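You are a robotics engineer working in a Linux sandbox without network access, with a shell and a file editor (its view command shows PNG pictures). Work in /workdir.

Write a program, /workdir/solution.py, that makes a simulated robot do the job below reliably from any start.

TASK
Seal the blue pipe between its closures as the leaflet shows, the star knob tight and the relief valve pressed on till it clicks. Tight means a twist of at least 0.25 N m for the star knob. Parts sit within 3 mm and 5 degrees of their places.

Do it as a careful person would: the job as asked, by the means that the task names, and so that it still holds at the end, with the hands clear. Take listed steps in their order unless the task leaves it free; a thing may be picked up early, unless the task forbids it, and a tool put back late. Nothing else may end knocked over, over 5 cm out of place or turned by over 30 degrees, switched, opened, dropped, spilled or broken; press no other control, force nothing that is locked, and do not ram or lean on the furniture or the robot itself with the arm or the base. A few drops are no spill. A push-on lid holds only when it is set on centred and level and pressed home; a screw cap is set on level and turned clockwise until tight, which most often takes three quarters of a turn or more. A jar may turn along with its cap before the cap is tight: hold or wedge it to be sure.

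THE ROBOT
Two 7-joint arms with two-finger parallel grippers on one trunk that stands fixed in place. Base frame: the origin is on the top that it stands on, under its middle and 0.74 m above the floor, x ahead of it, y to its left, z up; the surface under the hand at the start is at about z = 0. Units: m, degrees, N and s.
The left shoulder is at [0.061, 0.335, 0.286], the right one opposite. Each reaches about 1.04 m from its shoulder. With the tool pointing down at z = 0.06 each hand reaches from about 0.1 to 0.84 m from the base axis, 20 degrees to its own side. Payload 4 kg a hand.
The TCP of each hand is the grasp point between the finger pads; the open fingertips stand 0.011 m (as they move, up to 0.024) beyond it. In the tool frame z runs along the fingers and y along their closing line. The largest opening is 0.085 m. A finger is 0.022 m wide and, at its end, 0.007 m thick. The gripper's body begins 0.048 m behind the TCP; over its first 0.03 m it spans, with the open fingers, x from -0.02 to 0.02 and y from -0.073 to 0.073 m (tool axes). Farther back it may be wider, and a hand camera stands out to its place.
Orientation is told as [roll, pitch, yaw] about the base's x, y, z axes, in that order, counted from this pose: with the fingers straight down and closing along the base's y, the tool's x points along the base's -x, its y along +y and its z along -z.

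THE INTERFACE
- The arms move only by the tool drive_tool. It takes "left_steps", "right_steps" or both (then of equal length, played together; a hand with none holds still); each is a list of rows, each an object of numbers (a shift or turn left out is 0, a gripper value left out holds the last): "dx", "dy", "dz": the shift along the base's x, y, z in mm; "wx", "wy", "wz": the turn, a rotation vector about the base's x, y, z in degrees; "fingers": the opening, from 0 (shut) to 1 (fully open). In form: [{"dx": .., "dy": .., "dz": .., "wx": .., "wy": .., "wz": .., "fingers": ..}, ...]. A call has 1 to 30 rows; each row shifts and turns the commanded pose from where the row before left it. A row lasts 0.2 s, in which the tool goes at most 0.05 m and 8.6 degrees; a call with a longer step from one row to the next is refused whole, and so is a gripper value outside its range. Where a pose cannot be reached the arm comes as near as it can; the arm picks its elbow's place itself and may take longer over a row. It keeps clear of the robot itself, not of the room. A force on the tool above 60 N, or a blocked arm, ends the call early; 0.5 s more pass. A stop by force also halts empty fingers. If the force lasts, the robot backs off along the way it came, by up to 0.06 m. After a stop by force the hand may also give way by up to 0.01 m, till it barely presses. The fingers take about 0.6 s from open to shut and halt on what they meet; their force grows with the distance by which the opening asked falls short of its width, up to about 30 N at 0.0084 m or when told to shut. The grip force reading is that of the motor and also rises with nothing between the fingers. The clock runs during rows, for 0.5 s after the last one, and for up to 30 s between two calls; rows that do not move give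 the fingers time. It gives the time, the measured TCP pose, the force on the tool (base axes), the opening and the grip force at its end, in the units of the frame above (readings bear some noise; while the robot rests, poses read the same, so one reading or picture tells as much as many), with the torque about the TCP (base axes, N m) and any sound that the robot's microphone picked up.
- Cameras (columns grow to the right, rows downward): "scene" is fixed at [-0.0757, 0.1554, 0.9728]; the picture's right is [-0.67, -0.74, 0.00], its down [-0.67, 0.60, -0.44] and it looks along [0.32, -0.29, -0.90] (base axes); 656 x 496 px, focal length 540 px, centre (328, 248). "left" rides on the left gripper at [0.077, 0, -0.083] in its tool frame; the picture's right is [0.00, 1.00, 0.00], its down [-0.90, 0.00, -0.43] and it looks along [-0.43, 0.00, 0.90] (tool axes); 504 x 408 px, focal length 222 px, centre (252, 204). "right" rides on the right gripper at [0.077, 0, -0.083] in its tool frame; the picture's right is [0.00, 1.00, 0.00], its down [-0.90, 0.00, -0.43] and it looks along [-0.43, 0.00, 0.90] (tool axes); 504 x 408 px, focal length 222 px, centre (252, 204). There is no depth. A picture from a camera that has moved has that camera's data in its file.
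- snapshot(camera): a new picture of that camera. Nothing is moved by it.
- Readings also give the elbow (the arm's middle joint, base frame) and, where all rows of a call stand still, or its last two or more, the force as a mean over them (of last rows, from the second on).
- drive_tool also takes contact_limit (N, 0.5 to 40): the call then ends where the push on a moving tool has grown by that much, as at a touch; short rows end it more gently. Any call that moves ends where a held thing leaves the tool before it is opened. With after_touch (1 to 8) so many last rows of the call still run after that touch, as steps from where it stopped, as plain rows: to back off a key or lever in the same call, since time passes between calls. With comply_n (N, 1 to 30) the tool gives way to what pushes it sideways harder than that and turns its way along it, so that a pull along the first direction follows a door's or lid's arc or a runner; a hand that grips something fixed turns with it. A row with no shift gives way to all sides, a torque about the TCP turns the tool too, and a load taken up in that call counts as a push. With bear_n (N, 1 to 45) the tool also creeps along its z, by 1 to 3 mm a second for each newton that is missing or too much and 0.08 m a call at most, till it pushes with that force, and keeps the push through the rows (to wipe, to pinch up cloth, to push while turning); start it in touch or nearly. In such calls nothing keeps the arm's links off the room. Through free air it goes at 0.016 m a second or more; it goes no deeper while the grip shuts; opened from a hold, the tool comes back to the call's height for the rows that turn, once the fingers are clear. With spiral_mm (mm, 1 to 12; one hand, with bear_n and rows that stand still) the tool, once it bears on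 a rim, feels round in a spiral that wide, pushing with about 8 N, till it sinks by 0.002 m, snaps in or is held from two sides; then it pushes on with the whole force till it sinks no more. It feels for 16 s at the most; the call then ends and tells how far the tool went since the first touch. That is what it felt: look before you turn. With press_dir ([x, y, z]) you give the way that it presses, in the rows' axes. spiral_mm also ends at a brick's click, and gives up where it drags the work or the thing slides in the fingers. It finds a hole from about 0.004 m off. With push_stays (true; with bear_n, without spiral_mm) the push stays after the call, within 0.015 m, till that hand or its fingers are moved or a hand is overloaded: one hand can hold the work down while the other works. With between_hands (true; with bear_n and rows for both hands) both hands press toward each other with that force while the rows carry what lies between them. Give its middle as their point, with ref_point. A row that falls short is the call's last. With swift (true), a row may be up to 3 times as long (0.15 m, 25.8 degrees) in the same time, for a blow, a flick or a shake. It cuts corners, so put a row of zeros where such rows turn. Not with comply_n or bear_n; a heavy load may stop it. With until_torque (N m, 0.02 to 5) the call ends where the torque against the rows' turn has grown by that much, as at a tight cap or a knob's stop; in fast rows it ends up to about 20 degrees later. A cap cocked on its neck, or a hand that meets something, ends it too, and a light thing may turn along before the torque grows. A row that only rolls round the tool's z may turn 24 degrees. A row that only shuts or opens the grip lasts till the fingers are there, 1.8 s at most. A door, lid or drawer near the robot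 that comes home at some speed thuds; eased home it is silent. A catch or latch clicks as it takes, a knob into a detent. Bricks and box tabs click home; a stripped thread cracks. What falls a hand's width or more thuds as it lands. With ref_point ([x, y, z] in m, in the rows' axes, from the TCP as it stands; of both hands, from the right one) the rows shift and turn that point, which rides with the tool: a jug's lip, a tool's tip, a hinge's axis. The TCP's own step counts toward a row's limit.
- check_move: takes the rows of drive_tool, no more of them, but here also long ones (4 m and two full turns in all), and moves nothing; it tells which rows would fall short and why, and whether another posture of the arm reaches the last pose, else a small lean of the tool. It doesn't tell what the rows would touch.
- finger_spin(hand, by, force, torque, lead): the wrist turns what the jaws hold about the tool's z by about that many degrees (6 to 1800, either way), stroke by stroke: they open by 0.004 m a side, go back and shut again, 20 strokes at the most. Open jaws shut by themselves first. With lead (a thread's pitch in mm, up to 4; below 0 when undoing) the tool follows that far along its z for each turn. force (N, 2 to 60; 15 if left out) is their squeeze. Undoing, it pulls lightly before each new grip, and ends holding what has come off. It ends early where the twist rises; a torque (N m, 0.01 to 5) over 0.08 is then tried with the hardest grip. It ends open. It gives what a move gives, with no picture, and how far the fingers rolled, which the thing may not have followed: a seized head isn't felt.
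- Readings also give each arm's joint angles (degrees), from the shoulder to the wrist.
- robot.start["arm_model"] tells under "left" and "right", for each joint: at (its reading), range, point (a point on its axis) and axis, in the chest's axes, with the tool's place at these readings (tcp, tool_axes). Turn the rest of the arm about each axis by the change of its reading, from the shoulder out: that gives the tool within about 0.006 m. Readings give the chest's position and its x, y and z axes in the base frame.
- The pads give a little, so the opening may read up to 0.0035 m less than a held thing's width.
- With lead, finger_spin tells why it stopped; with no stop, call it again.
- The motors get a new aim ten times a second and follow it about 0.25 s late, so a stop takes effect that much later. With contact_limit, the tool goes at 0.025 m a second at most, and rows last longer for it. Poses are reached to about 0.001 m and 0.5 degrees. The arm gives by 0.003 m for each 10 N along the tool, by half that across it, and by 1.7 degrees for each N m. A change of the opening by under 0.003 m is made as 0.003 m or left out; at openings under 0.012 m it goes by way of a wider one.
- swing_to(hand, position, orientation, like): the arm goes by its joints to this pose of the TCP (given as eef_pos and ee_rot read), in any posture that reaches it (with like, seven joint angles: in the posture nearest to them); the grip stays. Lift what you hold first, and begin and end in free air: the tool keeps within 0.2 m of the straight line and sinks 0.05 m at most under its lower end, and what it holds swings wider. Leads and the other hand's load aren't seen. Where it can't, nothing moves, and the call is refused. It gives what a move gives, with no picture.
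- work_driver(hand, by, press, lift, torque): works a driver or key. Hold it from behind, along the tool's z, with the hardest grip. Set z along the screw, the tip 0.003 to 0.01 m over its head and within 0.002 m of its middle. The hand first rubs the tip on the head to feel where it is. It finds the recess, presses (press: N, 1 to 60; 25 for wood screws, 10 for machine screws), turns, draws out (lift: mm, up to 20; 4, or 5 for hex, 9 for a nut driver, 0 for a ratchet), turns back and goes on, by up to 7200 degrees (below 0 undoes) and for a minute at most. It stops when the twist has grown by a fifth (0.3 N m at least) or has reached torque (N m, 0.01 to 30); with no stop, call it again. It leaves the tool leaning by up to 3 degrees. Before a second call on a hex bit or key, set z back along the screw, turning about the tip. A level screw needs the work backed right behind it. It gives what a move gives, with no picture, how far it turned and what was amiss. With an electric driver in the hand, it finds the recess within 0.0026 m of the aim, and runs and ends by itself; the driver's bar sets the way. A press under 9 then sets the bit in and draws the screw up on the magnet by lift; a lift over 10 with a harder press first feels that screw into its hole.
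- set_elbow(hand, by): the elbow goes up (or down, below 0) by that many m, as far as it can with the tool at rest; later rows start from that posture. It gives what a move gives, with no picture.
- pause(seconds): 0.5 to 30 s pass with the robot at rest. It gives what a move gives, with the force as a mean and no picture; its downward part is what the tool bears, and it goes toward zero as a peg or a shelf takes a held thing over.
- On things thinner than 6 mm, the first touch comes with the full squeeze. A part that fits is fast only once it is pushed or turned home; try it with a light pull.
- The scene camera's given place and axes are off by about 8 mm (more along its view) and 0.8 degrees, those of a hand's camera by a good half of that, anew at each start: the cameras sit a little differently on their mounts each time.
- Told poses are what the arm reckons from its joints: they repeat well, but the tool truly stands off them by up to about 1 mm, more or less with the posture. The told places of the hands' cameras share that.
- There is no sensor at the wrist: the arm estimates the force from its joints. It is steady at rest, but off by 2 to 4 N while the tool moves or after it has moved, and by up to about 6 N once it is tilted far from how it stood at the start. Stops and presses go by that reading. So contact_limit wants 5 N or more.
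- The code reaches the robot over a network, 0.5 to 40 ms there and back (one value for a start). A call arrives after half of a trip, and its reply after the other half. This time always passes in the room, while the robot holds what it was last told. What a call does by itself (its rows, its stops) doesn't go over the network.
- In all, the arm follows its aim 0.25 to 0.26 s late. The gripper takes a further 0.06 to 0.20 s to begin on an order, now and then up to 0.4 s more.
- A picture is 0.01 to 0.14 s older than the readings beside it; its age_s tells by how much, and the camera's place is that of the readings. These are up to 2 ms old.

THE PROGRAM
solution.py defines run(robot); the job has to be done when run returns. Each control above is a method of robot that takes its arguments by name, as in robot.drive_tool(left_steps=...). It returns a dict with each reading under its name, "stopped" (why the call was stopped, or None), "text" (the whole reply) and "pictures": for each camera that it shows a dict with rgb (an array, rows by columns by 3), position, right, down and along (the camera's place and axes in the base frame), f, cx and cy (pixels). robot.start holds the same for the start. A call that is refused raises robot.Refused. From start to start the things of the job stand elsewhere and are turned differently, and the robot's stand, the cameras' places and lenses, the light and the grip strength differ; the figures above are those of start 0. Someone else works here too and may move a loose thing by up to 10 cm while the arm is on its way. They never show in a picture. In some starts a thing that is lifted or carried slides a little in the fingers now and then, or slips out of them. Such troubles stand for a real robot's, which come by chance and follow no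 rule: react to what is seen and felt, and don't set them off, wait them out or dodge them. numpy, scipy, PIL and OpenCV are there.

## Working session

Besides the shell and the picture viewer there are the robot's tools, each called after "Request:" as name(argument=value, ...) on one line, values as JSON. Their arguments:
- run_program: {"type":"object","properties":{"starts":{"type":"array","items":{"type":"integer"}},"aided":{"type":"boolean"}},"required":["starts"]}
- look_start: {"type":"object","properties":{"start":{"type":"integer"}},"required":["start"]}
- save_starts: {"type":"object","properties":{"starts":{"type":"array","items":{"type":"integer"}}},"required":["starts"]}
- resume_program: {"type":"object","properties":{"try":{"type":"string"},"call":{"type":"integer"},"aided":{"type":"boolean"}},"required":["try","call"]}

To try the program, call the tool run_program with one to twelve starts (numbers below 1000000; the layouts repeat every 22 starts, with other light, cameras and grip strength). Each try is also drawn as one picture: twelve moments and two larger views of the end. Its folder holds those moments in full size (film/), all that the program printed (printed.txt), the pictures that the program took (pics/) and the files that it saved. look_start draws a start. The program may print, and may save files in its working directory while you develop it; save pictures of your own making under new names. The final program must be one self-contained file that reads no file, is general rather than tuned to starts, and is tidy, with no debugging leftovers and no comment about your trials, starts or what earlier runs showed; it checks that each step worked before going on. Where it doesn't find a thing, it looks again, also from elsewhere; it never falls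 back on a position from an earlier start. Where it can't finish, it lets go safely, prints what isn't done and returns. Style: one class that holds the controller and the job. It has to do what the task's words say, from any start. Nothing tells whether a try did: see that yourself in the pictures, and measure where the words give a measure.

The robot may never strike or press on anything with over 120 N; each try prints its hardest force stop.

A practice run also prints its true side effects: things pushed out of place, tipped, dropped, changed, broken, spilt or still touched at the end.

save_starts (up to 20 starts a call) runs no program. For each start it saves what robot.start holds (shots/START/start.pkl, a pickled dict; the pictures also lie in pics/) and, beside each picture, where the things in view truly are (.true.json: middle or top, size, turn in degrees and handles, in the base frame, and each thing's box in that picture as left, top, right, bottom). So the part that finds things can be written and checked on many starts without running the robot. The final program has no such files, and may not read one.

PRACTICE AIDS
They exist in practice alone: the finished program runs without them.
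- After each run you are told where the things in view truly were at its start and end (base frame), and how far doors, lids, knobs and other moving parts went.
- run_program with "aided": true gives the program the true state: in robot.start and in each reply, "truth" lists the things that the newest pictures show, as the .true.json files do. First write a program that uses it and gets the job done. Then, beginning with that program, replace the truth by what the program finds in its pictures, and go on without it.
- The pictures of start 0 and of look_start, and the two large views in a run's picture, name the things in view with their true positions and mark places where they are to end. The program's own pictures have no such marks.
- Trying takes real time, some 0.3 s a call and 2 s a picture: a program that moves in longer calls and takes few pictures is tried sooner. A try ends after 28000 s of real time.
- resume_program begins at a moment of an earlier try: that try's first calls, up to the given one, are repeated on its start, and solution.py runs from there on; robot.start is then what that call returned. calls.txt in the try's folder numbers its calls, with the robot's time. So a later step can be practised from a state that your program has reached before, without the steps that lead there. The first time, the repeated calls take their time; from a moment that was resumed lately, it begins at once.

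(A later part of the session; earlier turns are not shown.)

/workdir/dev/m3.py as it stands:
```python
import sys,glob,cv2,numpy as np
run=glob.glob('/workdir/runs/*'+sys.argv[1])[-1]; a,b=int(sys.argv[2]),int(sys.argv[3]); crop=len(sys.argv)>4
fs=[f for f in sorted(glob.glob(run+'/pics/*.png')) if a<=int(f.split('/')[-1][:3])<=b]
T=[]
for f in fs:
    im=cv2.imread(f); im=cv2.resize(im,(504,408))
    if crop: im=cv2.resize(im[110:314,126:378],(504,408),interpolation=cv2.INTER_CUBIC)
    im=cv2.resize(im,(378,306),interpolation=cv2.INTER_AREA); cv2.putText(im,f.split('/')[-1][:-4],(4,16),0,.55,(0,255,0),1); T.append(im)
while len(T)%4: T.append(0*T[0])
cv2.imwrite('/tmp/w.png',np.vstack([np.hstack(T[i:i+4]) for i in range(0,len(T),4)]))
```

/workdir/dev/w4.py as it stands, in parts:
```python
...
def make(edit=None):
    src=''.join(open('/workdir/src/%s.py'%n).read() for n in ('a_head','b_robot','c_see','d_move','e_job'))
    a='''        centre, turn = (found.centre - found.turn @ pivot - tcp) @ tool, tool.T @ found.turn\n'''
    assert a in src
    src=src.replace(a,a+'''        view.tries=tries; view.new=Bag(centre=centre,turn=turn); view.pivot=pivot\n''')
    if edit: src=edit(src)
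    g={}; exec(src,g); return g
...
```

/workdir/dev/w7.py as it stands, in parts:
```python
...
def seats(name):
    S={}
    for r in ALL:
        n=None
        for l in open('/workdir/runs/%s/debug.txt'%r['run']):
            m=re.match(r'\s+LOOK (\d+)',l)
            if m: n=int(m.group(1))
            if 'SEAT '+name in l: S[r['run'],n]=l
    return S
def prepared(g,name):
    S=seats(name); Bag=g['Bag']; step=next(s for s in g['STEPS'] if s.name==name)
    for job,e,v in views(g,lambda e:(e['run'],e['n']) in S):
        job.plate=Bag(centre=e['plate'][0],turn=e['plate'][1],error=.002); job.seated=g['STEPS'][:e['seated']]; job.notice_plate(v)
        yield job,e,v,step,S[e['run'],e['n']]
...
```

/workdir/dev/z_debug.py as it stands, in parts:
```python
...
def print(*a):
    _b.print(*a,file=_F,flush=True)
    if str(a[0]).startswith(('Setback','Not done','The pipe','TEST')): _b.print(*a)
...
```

View /tmp/w.png

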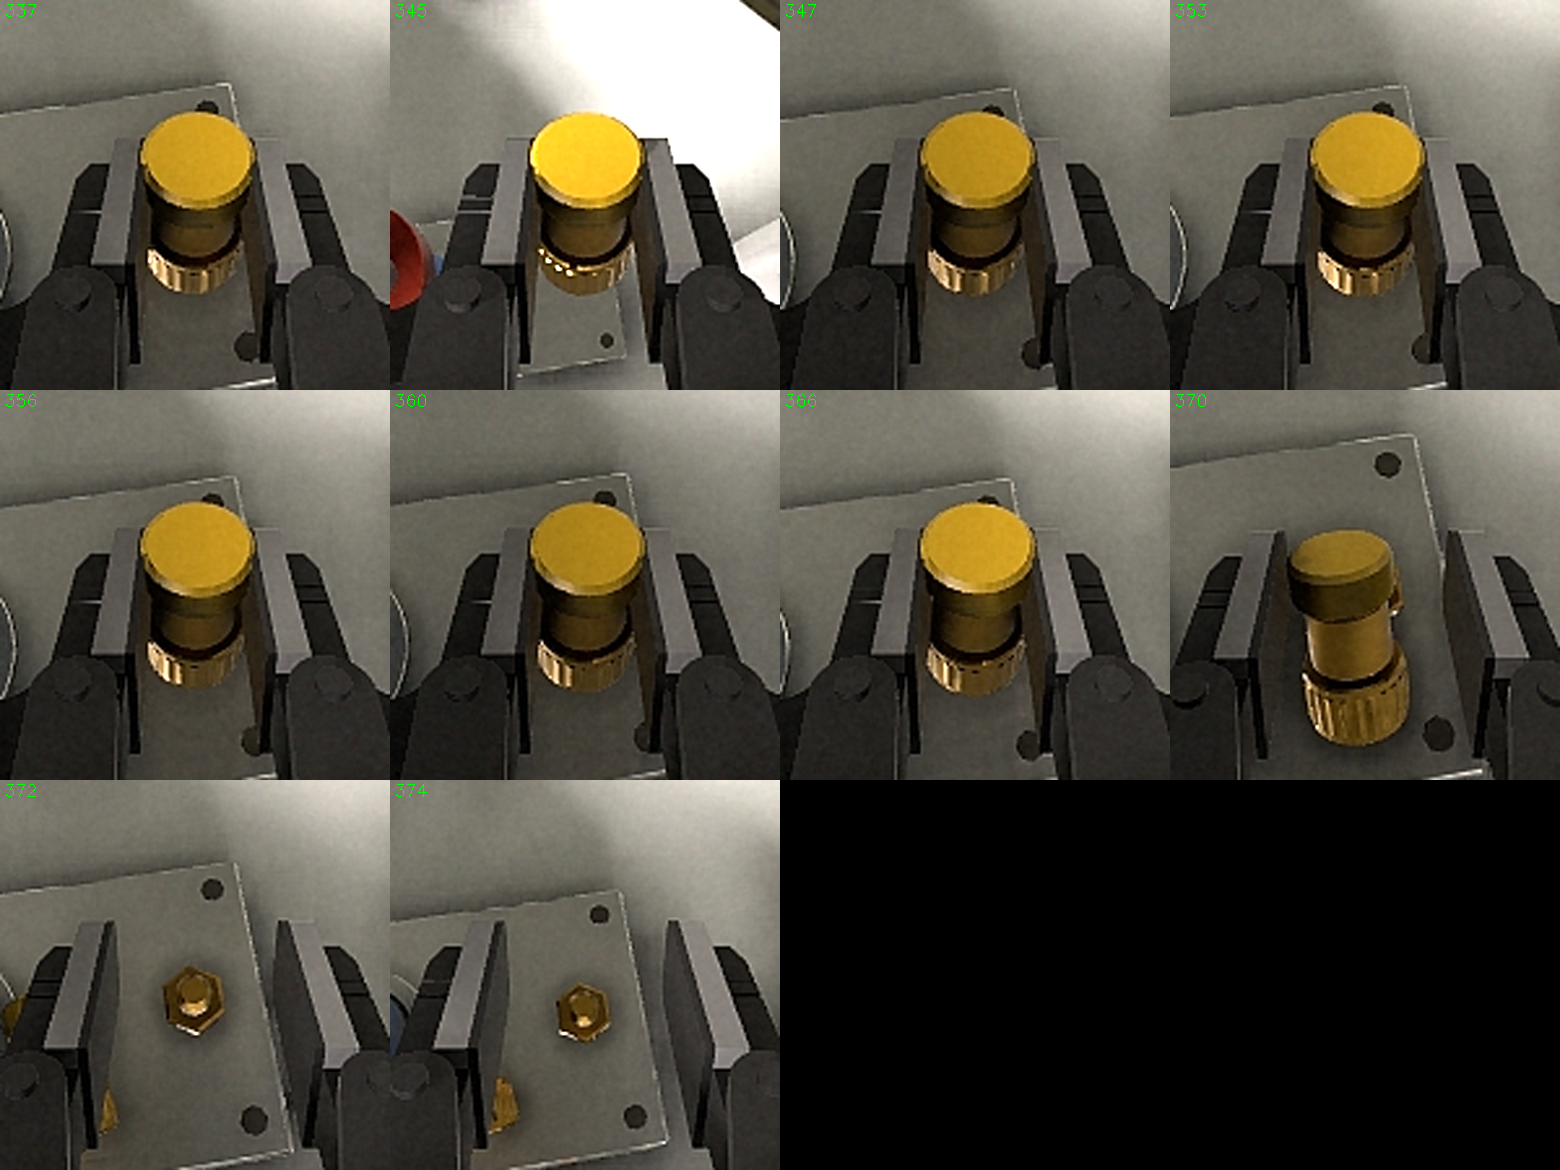

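```bash
cd /workdir/dev; sed -i "s#for l in open('/workdir/runs/%s/debug.txt'%r\['run'\]):#for l in open(glob.glob('/workdir/runs/%s/debug.txt'%r['run'])[0] if glob.glob('/workdir/runs/%s/debug.txt'%r['run']) else '/workdir/runs/%s/printed.txt'%r['run']):#" w7.py; python3 w7.py
```

```text
026_start23 19 tilt 15 [(20.3, 0.71), (33.4, 0.64), (33.5, 0.64)]
026_start26 21 tilt 15 [(20.0, 0.67), (20.9, 0.66), (34.7, 0.5)]
026_start28 22 tilt 15 [(20.8, 0.62), (21.6, 0.63), (34.2, 0.44)]
026_start29 34 tilt 65 [(19.9, 0.64), (28.0, 0.59), (34.6, 0.64)]
026_start30 31 tilt 65 [(19.8, 0.66), (28.1, 0.6), (35.2, 0.63)]
027_start8 32 tilt 65 [(20.4, 0.72), (27.7, 0.66), (34.8, 0.7)]
028_start12 47 tilt 65 [(21.0, 0.65), (29.1, 0.58), (34.8, 0.65)]
028_start6 40 tilt 55 [(19.6, 0.7), (34.3, 0.68), (34.5, 0.68)]
028_start8 32 tilt 55 [(20.3, 0.65), (33.8, 0.65), (34.0, 0.65)]
029_start12 49 tilt 15 [(21.4, 0.65), (32.9, 0.61), (33.6, 0.6)]
029_start23 19 tilt 15 [(21.2, 0.71), (32.5, 0.67), (33.0, 0.68)]
029_start24 29 tilt 65 [(21.0, 0.47), (21.6, 0.46), (34.8, 0.38)]
029_start26 21 tilt 15 [(20.4, 0.65), (21.1, 0.62), (34.9, 0.47)]
029_start28 25 tilt 15 [(20.1, 0.66), (21.2, 0.66), (31.9, 0.47)]
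029_start30 47 tilt 44 [(18.9, 0.6), (33.1, 0.59), (33.4, 0.59)]
033_start23 35 tilt 31 [(20.0, 0.63), (31.4, 0.62), (32.3, 0.63)]
033_start23 36 tilt 31 [(19.4, 0.62), (31.5, 0.63), (32.4, 0.64)]
033_start23 37 tilt 30 [(20.2, 0.69), (35.1, 0.62), (35.8, 0.61)]
033_start23 40 tilt 31 [(19.6, 0.62), (31.8, 0.61), (32.7, 0.61)]
033_start23 41 tilt 31 [(19.7, 0.62), (31.6, 0.6), (32.8, 0.61)]
033_start23 42 tilt 30 [(19.4, 0.71), (35.7, 0.65), (35.9, 0.65)]
033_start23 45 tilt 30 [(20.0, 0.66), (29.3, 0.63), (34.1, 0.61)]
033_start23 46 tilt 30 [(20.0, 0.64), (30.1, 0.61), (34.1, 0.59)]
033_start23 47 tilt 30 [(19.8, 0.7), (33.2, 0.63), (36.0, 0.64)]
033_start23 50 tilt 30 [(21.6, 0.61), (32.1, 0.62), (32.9, 0.63)]
033_start23 51 tilt 30 [(21.9, 0.62), (32.2, 0.63), (32.8, 0.63)]
033_start23 52 tilt 30 [(19.3, 0.7), (30.9, 0.62), (37.5, 0.6)]
033_start23 55 tilt 30 [(21.3, 0.58), (28.8, 0.61), (32.6, 0.61)]
033_start23 56 tilt 30 [(20.8, 0.61), (28.8, 0.61), (33.4, 0.58)]
033_start23 57 tilt 30 [(19.4, 0.7), (27.9, 0.63), (37.6, 0.62)]
033_start23 60 tilt 30 [(21.5, 0.61), (29.1, 0.65), (33.8, 0.59)]
033_start23 61 tilt 30 [(21.6, 0.61), (32.2, 0.61), (32.8, 0.61)]
033_start23 62 tilt 30 [(19.7, 0.71), (33.3, 0.63), (37.7, 0.63)]
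033_start23 65 tilt 30 [(19.8, 0.6), (31.7, 0.6), (32.6, 0.6)]
033_start23 66 tilt 30 [(19.9, 0.61), (31.8, 0.6), (32.6, 0.6)]
033_start23 67 tilt 30 [(19.5, 0.7), (30.9, 0.64), (37.7, 0.62)]
033_start23 70 tilt 30 [(21.2, 0.61), (29.6, 0.63), (32.0, 0.61)]
033_start23 71 tilt 30 [(20.0, 0.61), (30.1, 0.62), (32.4, 0.62)]
033_start23 72 tilt 30 [(19.6, 0.73), (29.7, 0.64), (36.1, 0.64)]
033_start23 75 tilt 31 [(20.6, 0.6), (32.8, 0.6), (33.7, 0.6)]
033_start23 76 tilt 31 [(20.5, 0.61), (33.2, 0.61), (33.9, 0.61)]
033_start23 77 tilt 30 [(19.8, 0.69), (31.0, 0.62), (38.7, 0.61)]
033_start23 80 tilt 30 [(20.8, 0.62), (31.6, 0.62), (32.5, 0.62)]
033_start23 81 tilt 30 [(20.8, 0.63), (31.7, 0.61), (32.6, 0.61)]
033_start23 82 tilt 30 [(19.3, 0.68), (31.4, 0.63), (37.7, 0.6)]
033_start23 85 tilt 30 [(20.9, 0.61), (31.7, 0.62), (32.7, 0.61)]
033_start23 86 tilt 30 [(20.9, 0.61), (31.9, 0.61), (32.7, 0.61)]
033_start23 87 tilt 30 [(20.8, 0.69), (29.4, 0.65), (38.4, 0.58)]
033_start23 90 tilt 30 [(22.2, 0.64), (31.4, 0.62), (32.5, 0.62)]
033_start23 91 tilt 30 [(22.2, 0.64), (32.4, 0.62), (33.9, 0.61)]
033_start23 92 tilt 30 [(19.5, 0.7), (29.6, 0.63), (32.6, 0.63)]
034_start1 20 tilt 30 [(19.4, 0.65), (31.9, 0.66), (32.7, 0.68)]
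034_start10 25 tilt 15 [(20.5, 0.62), (21.2, 0.61), (35.2, 0.45)]
034_start23 19 tilt 15 [(20.8, 0.72), (30.5, 0.66), (34.3, 0.65)]
034_start24 23 tilt 15 [(20.4, 0.76), (21.3, 0.76), (33.9, 0.51)]
034_start26 21 tilt 15 [(19.5, 0.63), (20.3, 0.62), (34.6, 0.46)]
034_start4 19 tilt 15 [(19.9, 0.57), (20.5, 0.57), (34.0, 0.4)]
036_start47 18 tilt 30 [(19.2, 0.61), (32.2, 0.6), (33.1, 0.6)]
036_start49 28 tilt 15 [(20.1, 0.71), (30.6, 0.59), (38.4, 0.57)]
038_start56 20 tilt 15 [(21.1, 0.76), (21.5, 0.75), (33.3, 0.56)]
038_start73 25 tilt 15 [(21.5, 0.57), (31.1, 0.5), (32.6, 0.51)]
039_start1 47 tilt 15 [(20.3, 0.74), (35.2, 0.67), (35.3, 0.67)]
039_start13 40 tilt 15 [(20.2, 0.75), (32.9, 0.64), (34.5, 0.65)]
039_start3 40 tilt 15 [(20.9, 0.66), (29.8, 0.62), (33.2, 0.59)]
039_start56 32 tilt 15 [(20.9, 0.68), (21.5, 0.68), (34.9, 0.51)]
039_start9 35 tilt 15 [(19.6, 0.56), (20.4, 0.54), (34.2, 0.39)]
040_start1 23 tilt 15 [(20.3, 0.74), (34.2, 0.66), (37.7, 0.69)]
040_start12 22 tilt 15 [(20.5, 0.71), (34.2, 0.62), (36.5, 0.63)]
040_start2 24 tilt 15 [(20.1, 0.66), (20.8, 0.66), (33.3, 0.42)]
040_start5 36 tilt 0 [(20.9, 0.51), (31.4, 0.43), (34.0, 0.43)]
041_start10 28 tilt 15 [(20.6, 0.71), (21.3, 0.71), (34.5, 0.53)]
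041_start13 38 tilt 15 [(20.3, 0.74), (33.2, 0.63), (34.9, 0.62)]
041_start17 54 tilt 38 [(19.8, 0.62), (32.8, 0.66), (33.2, 0.65)]
041_start4 36 tilt 0 [(20.3, 0.69), (33.2, 0.55), (36.1, 0.55)]
041_start56 28 tilt 15 [(20.4, 0.76), (21.0, 0.76), (34.0, 0.55)]
041_start7 44 tilt 15 [(21.3, 0.6), (29.6, 0.54), (32.2, 0.54)]
043_start13 31 tilt 15 [(20.6, 0.71), (30.0, 0.64), (32.7, 0.64)]
043_start16 68 tilt 15 [(20.6, 0.65), (31.4, 0.59), (32.8, 0.59)]
043_start17 34 tilt 38 [(20.0, 0.63), (32.9, 0.63), (33.4, 0.63)]
043_start3 44 tilt 15 [(21.2, 0.66), (31.7, 0.6), (33.6, 0.6)]
043_start4 40 tilt 0 [(21.0, 0.64), (30.4, 0.56), (33.4, 0.56)]
043_start9 32 tilt 15 [(20.0, 0.63), (20.8, 0.63), (34.0, 0.46)]
044_start1 20 tilt 30 [(19.9, 0.65), (31.0, 0.62), (33.6, 0.6)]
044_start10 25 tilt 15 [(20.5, 0.64), (21.2, 0.63), (36.6, 0.46)]
044_start11 20 tilt 15 [(20.3, 0.61), (31.8, 0.61), (33.1, 0.61)]
044_start12 24 tilt 15 [(21.1, 0.66), (21.6, 0.65), (34.5, 0.46)]
044_start16 21 tilt 15 [(20.2, 0.54), (33.2, 0.55), (37.8, 0.53)]
044_start18 44 tilt 45 [(18.8, 0.62), (33.3, 0.65), (33.7, 0.65)]
044_start5 48 tilt 15 [(20.1, 0.59), (33.2, 0.64), (34.5, 0.64)]
044_start5 49 tilt 15 [(20.0, 0.61), (33.4, 0.64), (34.7, 0.64)]
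044_start5 50 tilt 15 [(20.2, 0.62), (32.6, 0.64), (34.4, 0.64)]
044_start5 53 tilt 15 [(20.2, 0.57), (33.4, 0.62), (34.7, 0.61)]
044_start5 54 tilt 15 [(20.0, 0.58), (33.5, 0.62), (34.8, 0.61)]
044_start5 55 tilt 15 [(20.6, 0.63), (32.7, 0.65), (34.5, 0.65)]
044_start5 58 tilt 15 [(20.1, 0.58), (33.2, 0.62), (34.6, 0.62)]
044_start6 43 tilt 15 [(20.0, 0.63), (20.7, 0.64), (36.1, 0.42)]
044_start7 22 tilt 15 [(21.2, 0.57), (30.5, 0.51), (32.4, 0.52)]
045_start11 20 tilt 15 [(20.2, 0.57), (32.6, 0.6), (33.9, 0.61)]
045_start13 22 tilt 15 [(20.3, 0.74), (32.2, 0.61), (36.0, 0.62)]
045_start17 44 tilt 65 [(21.3, 0.52), (21.7, 0.52), (34.8, 0.43)]
045_start2 21 tilt 15 [(19.7, 0.63), (20.5, 0.63), (35.4, 0.41)]
045_start20 34 tilt 15 [(20.7, 0.62), (31.0, 0.57), (32.6, 0.58)]
045_start23 41 tilt 15 [(19.3, 0.6), (20.2, 0.62), (31.8, 0.42)]
045_start3 27 tilt 15 [(22.7, 0.56), (32.1, 0.58), (33.3, 0.58)]
045_start4 19 tilt 15 [(20.4, 0.61), (21.2, 0.6), (35.1, 0.44)]
045_start8 39 tilt 15 [(20.5, 0.69), (30.8, 0.61), (32.3, 0.61)]
045_start9 38 tilt 15 [(19.9, 0.62), (20.7, 0.6), (34.3, 0.46)]
047_start104 42 tilt 15 [(20.8, 0.65), (28.4, 0.64), (33.5, 0.62)]
047_start105 21 tilt 30 [(19.8, 0.55), (33.0, 0.56), (33.7, 0.57)]
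047_start109 20 tilt 30 [(20.3, 0.73), (32.4, 0.71), (33.1, 0.71)]
```

View /tmp/w.png

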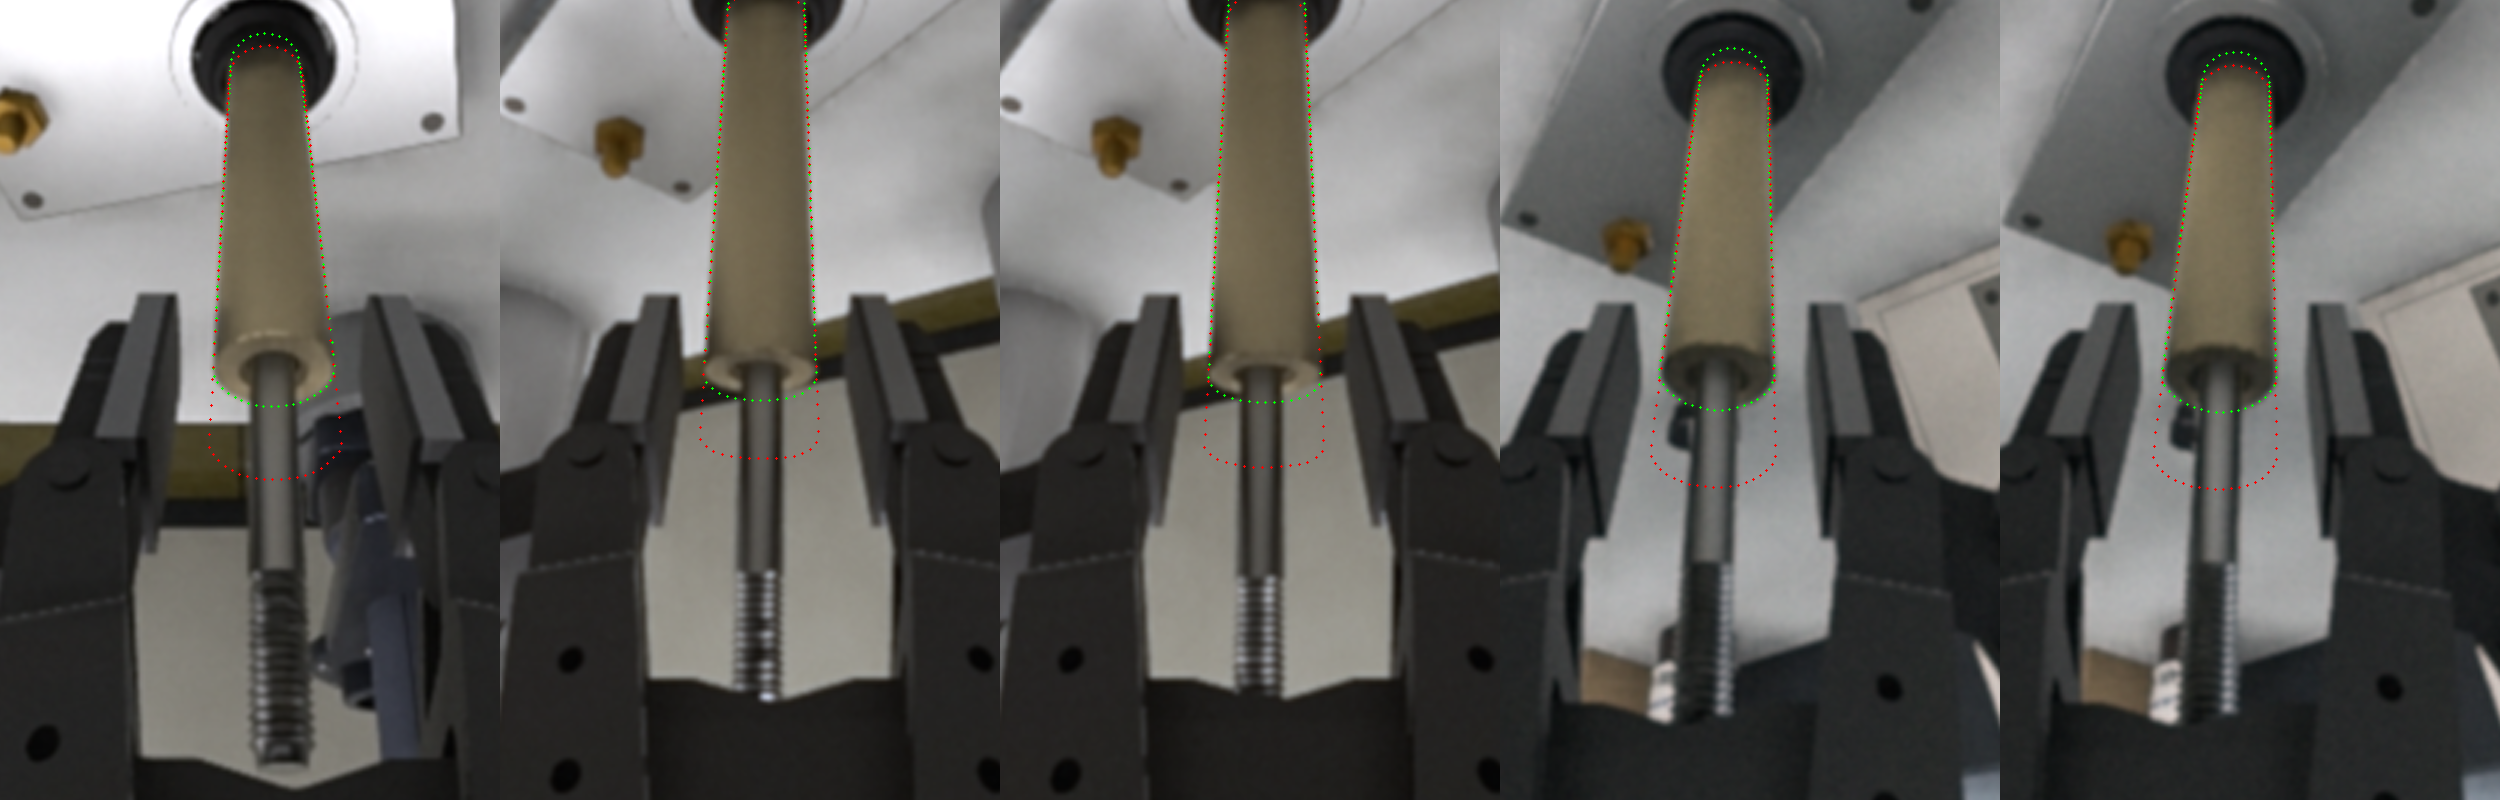

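```bash
cd /workdir/dev; cat > w8.py <<'EOF'
from w7 import *
g=make(); M={f:[] for f in(0,.036,.040)}; N={f:[] for f in M}
for job,e,v,step,l in prepared(g,'filler core'):
    if e['run']=='033_start23' and e['n']>40: continue
    place=job.place(step); spread=[.0007]*2+[.005,.02,.02,0]
    for floor in M:
        tr=[g['fit'](v,step.kind.bodies,place.centre+lift*g['UP'],place.turn,spread,floor=floor) for lift in(0,.008,.016)]
        sc=[t.quality-3*np.linalg.norm(t.centre-place.centre) for t in tr]; up=[t.centre[2]-.057>.0245 for t in tr]
        M[floor].append(max([s for s,u in zip(sc,up) if u],default=0)-max([s for s,u in zip(sc,up) if not u],default=0)); N[floor].append(tr[0].centre[2]-.057)
for f in M: print(f,np.sort(M[f])[::-1][:10],np.median(M[f]),np.percentile(N[f],[0,5,50,95,100])*1000)
EOF
python3 w8.py
```

```text
0 [ 0.01  0.01 -0.   -0.   -0.   -0.   -0.   -0.   -0.01 -0.02] -0.08858621047404258 [18.83 19.37 20.3  21.3  22.7 ]
0.036 [-0.07 -0.08 -0.08 -0.08 -0.09 -0.09 -0.09 -0.1  -0.11 -0.11] -0.17343074475712333 [16.52 18.74 19.8  20.37 21.02]
0.04 [-0.07 -0.07 -0.08 -0.08 -0.09 -0.09 -0.09 -0.09 -0.1  -0.11] -0.18019511294674478 [16.61 18.76 19.82 20.41 21.02]
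```

```bash
cd /workdir; cat runs/046_start109/printed.txt; ls runs/046_start109/pics/*.png | tail -36 | xargs -n1 basename | tr '\n' ' '; n=$(ls runs/046_start109/pics/*.png | tail -28 | head -1 | xargs basename | cut -c1-3); python3 dev/m3.py 046_start109 $n 999 crop
```

```text
Setback: the seal is not where it was
Setback: the relief valve is not on its post
The pipe is sealed, the star knob is tight and the relief valve is on.
211_left.png 214_left.png 217_left.png 227_left.png 234_right.png 236_right.png 239_right.png 241_right.png 245_right.png 250_right.png 252_right.png 255_right.png 258_right.png 260_right.png 262_right.png 266_scene.png 268_left.png 273_left.png 275_left.png 290_left.png 295_right.png 298_right.png 301_right.png 303_right.png 306_right.png 310_right.png 316_right.png 324_right.png 326_right.png 329_right.png 331_right.png 334_right.png 347_right.png 349_right.png 352_right.png 371_right.png 
```

View /tmp/w.png

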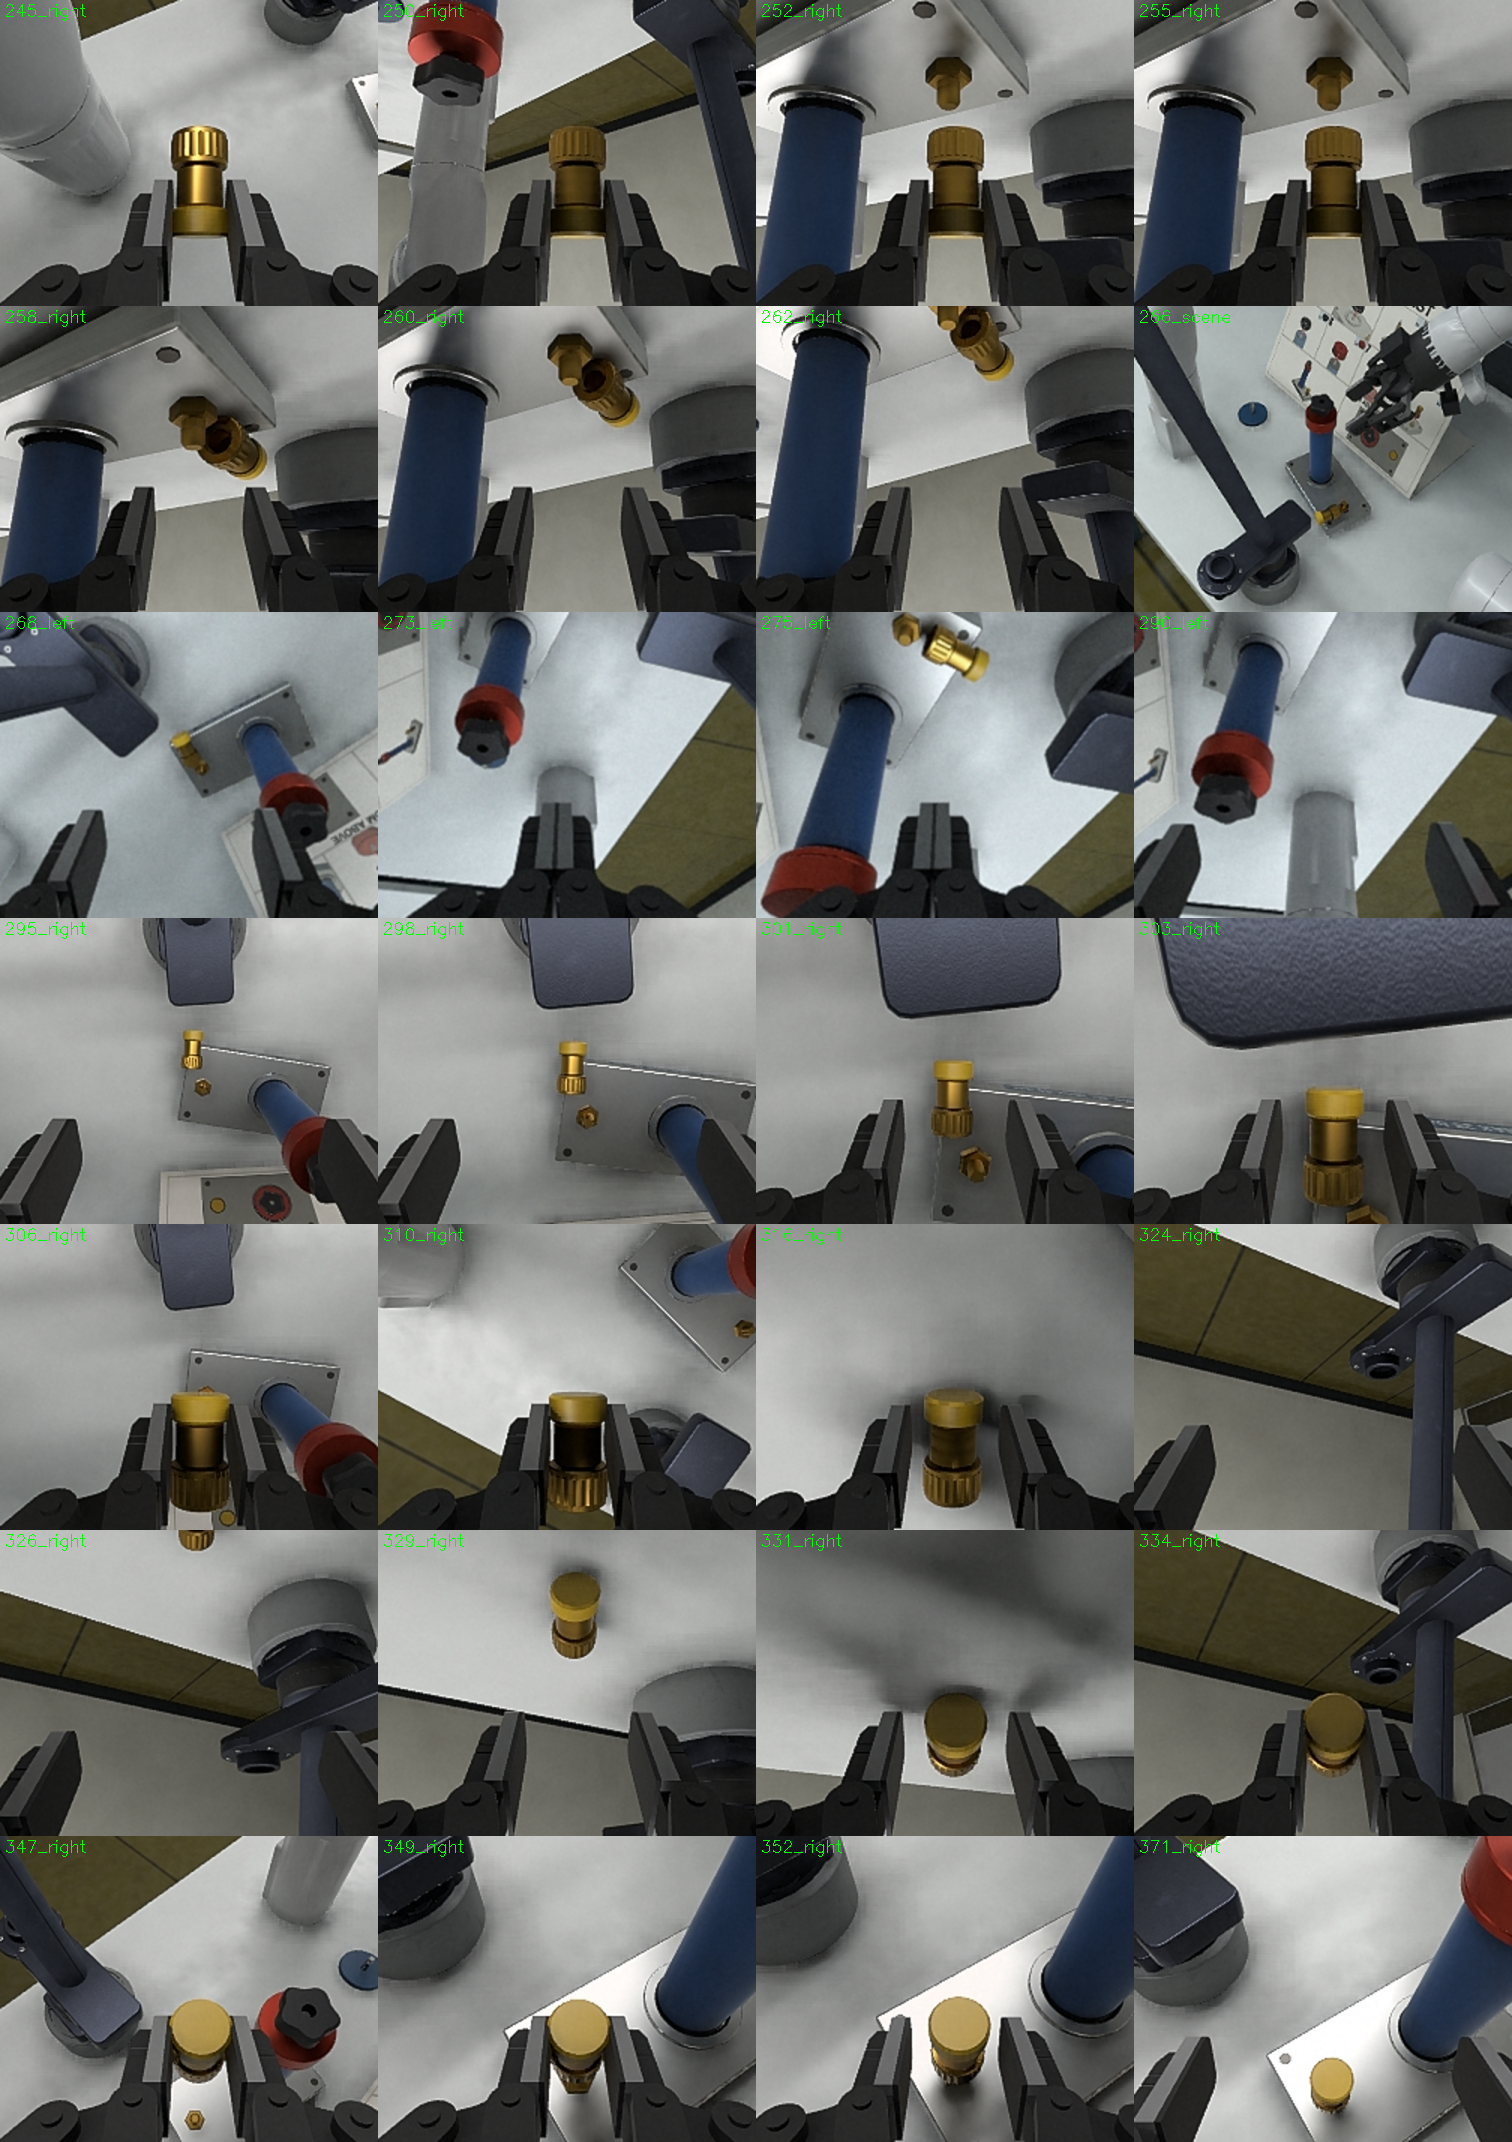

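```bash
cd /workdir; for n in 250 252 255 258 260; do cat runs/046_start109/pics/${n}_right.json; echo; done; grep -n snapshot runs/046_start109/calls.txt | awk '{printf "%s ", $0} END{print ""}' | cut -c1-2500; awk '/STEP relief/{p=1} p' runs/047_start109/debug.txt | grep -v "^         \|joints" | cut -c1-260 | head -42
```

```text
{"position": [0.2558, -0.092, 0.2816], "right": [-0.705, -0.7092, -0.0038], "down": [-0.2401, 0.2337, 0.9422], "along": [-0.6673, 0.6653, -0.335], "f": 222.3, "cx": 252.0, "cy": 204.0, "age_s": 0.039}
{"position": [0.2555, -0.0929, 0.0982], "right": [-0.7086, -0.7056, 0.0026], "down": [-0.2329, 0.2374, 0.9431], "along": [-0.666, 0.6677, -0.3326], "f": 222.3, "cx": 252.0, "cy": 204.0, "age_s": 0.024}
{"position": [0.2562, -0.092, 0.0974], "right": [-0.7068, -0.7074, -0.0003], "down": [-0.2336, 0.233, 0.944], "along": [-0.6677, 0.6673, -0.33], "f": 222.3, "cx": 252.0, "cy": 204.0, "age_s": 0.032}
{"position": [0.256, -0.0923, 0.0825], "right": [-0.7057, -0.7086, 0.0033], "down": [-0.2322, 0.2358, 0.9437], "along": [-0.6694, 0.6651, -0.3309], "f": 222.3, "cx": 252.0, "cy": 204.0, "age_s": 0.021}
{"position": [0.2556, -0.0926, 0.1126], "right": [-0.7059, -0.7084, 0.0039], "down": [-0.2324, 0.2368, 0.9433], "along": [-0.6691, 0.665, -0.3318], "f": 222.3, "cx": 252.0, "cy": 204.0, "age_s": 0.023}
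2:2 5.0 s snapshot 4:4 9.3 s snapshot 12:12 31.5 s snapshot 14:14 33.4 s snapshot 17:17 36.4 s snapshot 19:19 40.0 s snapshot 22:22 44.5 s snapshot 24:24 46.5 s snapshot 26:26 49.1 s snapshot 28:28 56.2 s snapshot 33:33 70.0 s snapshot 38:38 81.7 s snapshot 40:40 83.5 s snapshot 43:43 87.0 s snapshot 45:45 90.5 s snapshot 49:49 95.4 s snapshot 51:51 99.3 s snapshot 53:53 101.8 s snapshot 55:55 108.8 s snapshot 58:58 112.7 s snapshot 64:64 127.5 s snapshot 66:66 129.9 s snapshot 69:69 133.0 s snapshot 71:71 136.1 s snapshot 75:75 142.0 s snapshot 78:78 146.7 s snapshot 80:80 150.0 s snapshot 82:82 157.2 s snapshot 87:87 162.0 s snapshot 90:90 165.2 s snapshot 97:97 182.8 s snapshot 99:99 184.8 s snapshot 102:102 188.0 s snapshot 104:104 191.4 s snapshot 107:107 195.8 s snapshot 110:110 203.4 s snapshot 114:114 209.5 s snapshot 116:116 211.6 s snapshot 119:119 214.3 s snapshot 121:121 217.7 s snapshot 126:126 224.1 s snapshot 128:128 228.5 s snapshot 131:131 231.6 s snapshot 133:133 234.6 s snapshot 136:136 238.1 s snapshot 141:141 248.7 s snapshot 143:143 250.8 s snapshot 146:146 253.3 s snapshot 148:148 256.8 s snapshot 151:151 261.8 s snapshot 154:154 269.4 s snapshot 157:157 272.5 s snapshot 159:159 274.0 s snapshot 162:162 277.3 s snapshot 167:167 285.2 s snapshot 169:169 287.0 s snapshot 172:172 289.6 s snapshot 174:174 292.7 s snapshot 178:178 298.1 s snapshot 180:180 300.9 s snapshot 183:183 303.9 s snapshot 186:186 306.8 s snapshot 192:192 508.8 s snapshot 199:199 523.4 s snapshot 201:201 524.8 s snapshot 204:204 527.0 s snapshot 206:206 530.0 s snapshot 210:210 534.6 s snapshot 214:214 547.3 s snapshot 216:216 555.1 s snapshot 219:219 557.8 s snapshot 222:222 560.5 s snapshot 224:224 561.9 s snapshot 226:226 563.0 s snapshot 230:230 566.4 s snapshot 232:232 570.1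 s snapshot 237:237 587.0 s snapshot 239:239 588.7 s snapshot 253:253 611.8 s snapshot 258:258 629.1 s snapshot 260:260 630.5 s snapshot 263:263 632.8 s snapshot 265:265 635.8 s snapshot 268:268 639.7 s snapshot 272:272 652.5 s snapshot 278:278 659.0 s snapshot 285:285 669.8 s snapshot 287:287 671.2 s snapshot 290:290 673.5 s snapshot 292:292 676.4 s snapshot 295:295 680.7 s snapshot 305:305 702.7 s snapshot 307:307 710.4 s snapshot 310:310 713.3 s snapshot 329:329 727.8 s snapshot 
STEP relief valve 496.4
  PLAN relief valve [ 185.5 -263.1   11.2] right cost 2.76 pick 0.60 drop 0.67 tilt 45 slant 45 [-29.6  55.3 -30.6 125.7   9.1  46.6 145. ]
    498.1 l swing_to dev1 -> [118.8 120.1 264.9] [5.3, 11.0, -71.7] F [-0.1, 0.7, 1.1] w 54.5 0.1 
    499.6 l swing_to dev1 -> [147.  149.2 256.9] [8.7, 20.1, -60.1] F [-0.5, 0.7, 0.9] w 54.5 0.0 
    502.2 l swing_to dev0 -> [219.3 194.7 278.6] [8.4, 21.7, -22.3] F [0.0, 0.6, -0.2] w 54.5 0.0 
    504.8 l swing_to dev9 -> [373.7 328.9 370.1] [0.1, 0.2, 41.4] F [-0.5, 1.3, 0.8] w 54.5 0.1 
    506.1 r drive 1x{'fingers': 1.0}  -> [ 362.3 -409.6  369.5] [0.0, 0.0, -121.8] F [0.4, 1.1, -1.0] w 85.1 0.0 
    510.6 r swing_to dev0 -> [ 204.5 -273.   262. ] [-0.3, 45.1, -27.5] F [0.0, 0.5, -3.0] w 85.1 0.0 
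   LOOK 58 right 0.1s plate q0.74 s0.81 u3.6 [180.9  55.3] yaw-103.4 e[ 1.9  0.3 -0.5]
    512.1 r drive 4x{'dx': 0.92, 'dy': -0.27, 'dz': -23.79, 'wx': 0.04, 'wy': -0.05, 'wz': -0.23}  -> [ 207.8 -274.4  166.6] [0.1, 45.2, -28.2] F [0.3, 1.7, -0.9] w 85.1 0.1 
   LOOK 59 right 0.1s plate q0.76 s0.64 u4.8 [180.8  55.4] yaw-103.3 e[ 1.8  0.4 -0.5]
    513.4 r drive 1x{'fingers': 0.46}  -> [ 207.7 -274.4  166.8] [0.1, 45.0, -28.2] F [0.3, 1.6, -0.8] w 39.1 0.0 
    514.5 r drive 3x{'dx': 0.33, 'dy': 0.15, 'dz': -26.65, 'wx': -0.02, 'wy': 0.01, 'wz': 0.24}  -> [ 209.  -273.7   86.5] [0.1, 45.2, -27.7] F [1.3, 0.3, -0.4] w 39.1 0.1 
   LOOK 60 right 0.1s plate q0.78 s0.39 u9.4 [180.8  56. ] yaw-102.9 e[ 1.8  1.  -0.5]
    517.5 r drive 2x{'dx': 0.06, 'dy': 0.05, 'dz': -29.82, 'wx': -0.08, 'wy': -0.07, 'wz': 0.24} {'contact_limit': 12} -> [ 209.  -273.6   27.3] [-0.1, 44.8, -27.2] F [0.8, 1.2, 0.0] w 39.1 0.0 
   LOOK 61 right 0.0s noplate [(0.66, 0.01)]
    518.7 r drive 1x{'fingers': 0.0}  -> [ 209.1 -273.6   27.2] [-0.1, 44.8, -27.2] F [1.0, 1.1, 0.0] w 20.7 28.7 
    521.6 r drive 12x{'dz': 19.58}  -> [ 209.  -273.1  262.6] [-0.1, 44.7, -27.2] F [-0.7, 1.0, -5.1] w 20.7 28.4 
   LOOK 62 right 0.1s plate q0.72 s0.81 u3.6 [180.6  55.1] yaw-103.1 e[ 1.6  0.1 -0.5] | HELD q[0.69, 0.79, 0.79, 0.8, 0.84, 0.76, 0.6] s0.83 d[0.2 0.2 0.2] r[ 0.   0.1 -0. ] e[0.6 0.  0.6] T90 now e[ 0.7 -0.2  0.6] T90
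    524.9 r swing_to dev1 -> [ 229.8 -208.1  264.1] [-29.2, 31.8, -78.4] F [0.2, -2.4, -3.3] w 20.7 29.2 
    528.0 r swing_to dev0 -> [ 240.4 -139.7  269.8] [-39.7, 9.3, -116.4] F [-0.1, -1.9, -3.6] w 20.7 28.6 
    532.6 r swing_to dev2 -> [204.2 -43.2 276.3] [-27.7, -34.4, 179.6] F [1.4, 0.0, -1.5] w 20.7 28.6 
    535.0 r swing_to dev2 -> [179.4 -11.7 277.7] [-2.0, -44.9, 137.4] F [-1.1, 1.4, -0.7] w 20.7 28.9 
    535.8 r swing_to dev1 -> [176.6 -11.7 276.3] [0.0, -44.9, 134.9] F [2.6, 1.2, -0.7] w 20.7 28.7 
   LOOK 63 right 0.1s plate q0.66 s0.41 u4.1 [178.8  56.1] yaw-102.7 e[-0.2  1.1 -0.5] | HELD q[0.5, 0.52, 0.5, 0.07, 0.62, 0.5, 0.46] s0.83 d[0.2 0.2 0.1] r[ 0.  0. -0.] e[0.3 0.4 0.3] now e[0.4 0.6 0.5]
    543.5 r drive 30x{'dy': 0.01, 'dz': -6.03} {'contact_limit': 8} -> [176.4 -11.7  96.5] [-0.1, -44.9, 135.0] F [0.4, 1.6, -0.3] w 20.7 28.6 
      foot 54.7 (rest 33.5)
   LOOK 64 right 0.1s plate q0.79 s0.81 u2.6 [178.3  57.3] yaw-102.8 e[-0.7  2.3 -0.5] | HELD q[0.68, 0.67, 0.67, 0.14, 0.79, 0.66, 0.5] s0.83 d[0.1 0.2 0.1] r[-0.  0.  0.] e[1.1 0.4 0.5] now e[1.2 0.6 0.7]
    544.3 r drive 1x{'dx': 0.26, 'dy': 1.21, 'dz': -0.03, 'wx': 0.02, 'wy': 0.12}  -> [176.7  -9.7  96.5] [-0.1, -44.9, 134.9] F [0.1, 0.2, -1.0] w 20.7 28.6 
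    546.2 r drive 7x{'dx': -0.01, 'dy': -0.12, 'dz': -4.75, 'wy': 0.02} {'contact_limit': 10} -> [177.1 -10.5  75.8] [-0.2, -44.9, 134.9] F [-1.6, 2.4, -3.5] w 20.7 28.4 ["stopped in row 7 (right hand): the force on the tool changed by as much as was asked; th
      foot 34.0 (rest 33.5)
    547.1 r drive 1x{'fingers': 0.39}  -> [177.1 -10.5  75.7] [-0.1, -44.9, 134.9] F [-1.4, 1.8, -2.7] w 34.0 0.1 
   LOOK 65 right 0.0s plate q0.68 s0.75 u3.6 [178.1  57.8] yaw-102.7 e[-0.9  2.8 -0.5]
      SEAT relief valve foot 33.4 (rest 33.5, home 28.0) q0.68 s1.00 [0.2 0.2] tilt 0  e[-0.4  1.  -0.6] T3
    548.1 r drive 2x{'dz': 26.02}  -> [177.3 -10.9 128. ] [0.4, -45.0, 134.8] F [0.4, 0.6, -2.0] w 34.0 0.0 
    549.2 r drive 1x{'fingers': 0.0}  -> [176.8 -10.9 127.8] [0.4, -45.0, 134.8] F [0.8, 1.4, -0.2] w 0.0 23.1 
    549.9 r drive 1x{'dx': -4.97, 'dy': 5.19, 'dz': -23.05, 'wx': 0.18, 'wy': -0.32, 'wz': -0.25}  -> [170.9  -5.9 105.2] [-0.3, -45.2, 134.8] F [-0.2, -1.2, 0.3] w 0.0 23.0 
    550.6 r drive 1x{'dx': 0.93, 'dy': 0.19, 'dz': -0.45, 'wx': -0.31, 'wy': -0.11, 'wz': 0.24}  -> [172.9  -6.  104.4] [-0.3, -44.6, 135.3] F [0.2, 0.2, -0.5] w 0.0 23.4 
    551.4 r drive 1x{'dx': -1.07, 'dy': 0.29, 'dz': 0.35, 'wx': 0.11, 'wy': 0.31, 'wz': -0.26}  -> [172.2  -5.3 104.1] [0.4, -45.1, 134.3] F [0.8, -1.7, -1.0] w 0.0 23.5 
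    552.1 r drive 1x{'dx': -0.23, 'dy': -0.4, 'dz': -2.0}  -> [171.4  -5.8 103.2] [0.4, -45.1, 134.3] F [-0.5, 0.6, -0.9] w 0.0 22.9 
    552.8 r drive 1x{'dx': 0.57, 'dy': 0.1, 'dz': -2.0}  -> [172.1  -5.1 101.1] [0.4, -45.1, 134.3] F [-2.1, -1.1, -1.0] w 0.0 23.2 
    553.5 r drive 1x{'dx': -0.13, 'dy': -0.6, 'dz': -2.0}  -> [171.3  -6.1  99.2] [0.4, -45.1, 134.3] F [-1.6, 0.8, 0.1] w 0.0 23.4 
```

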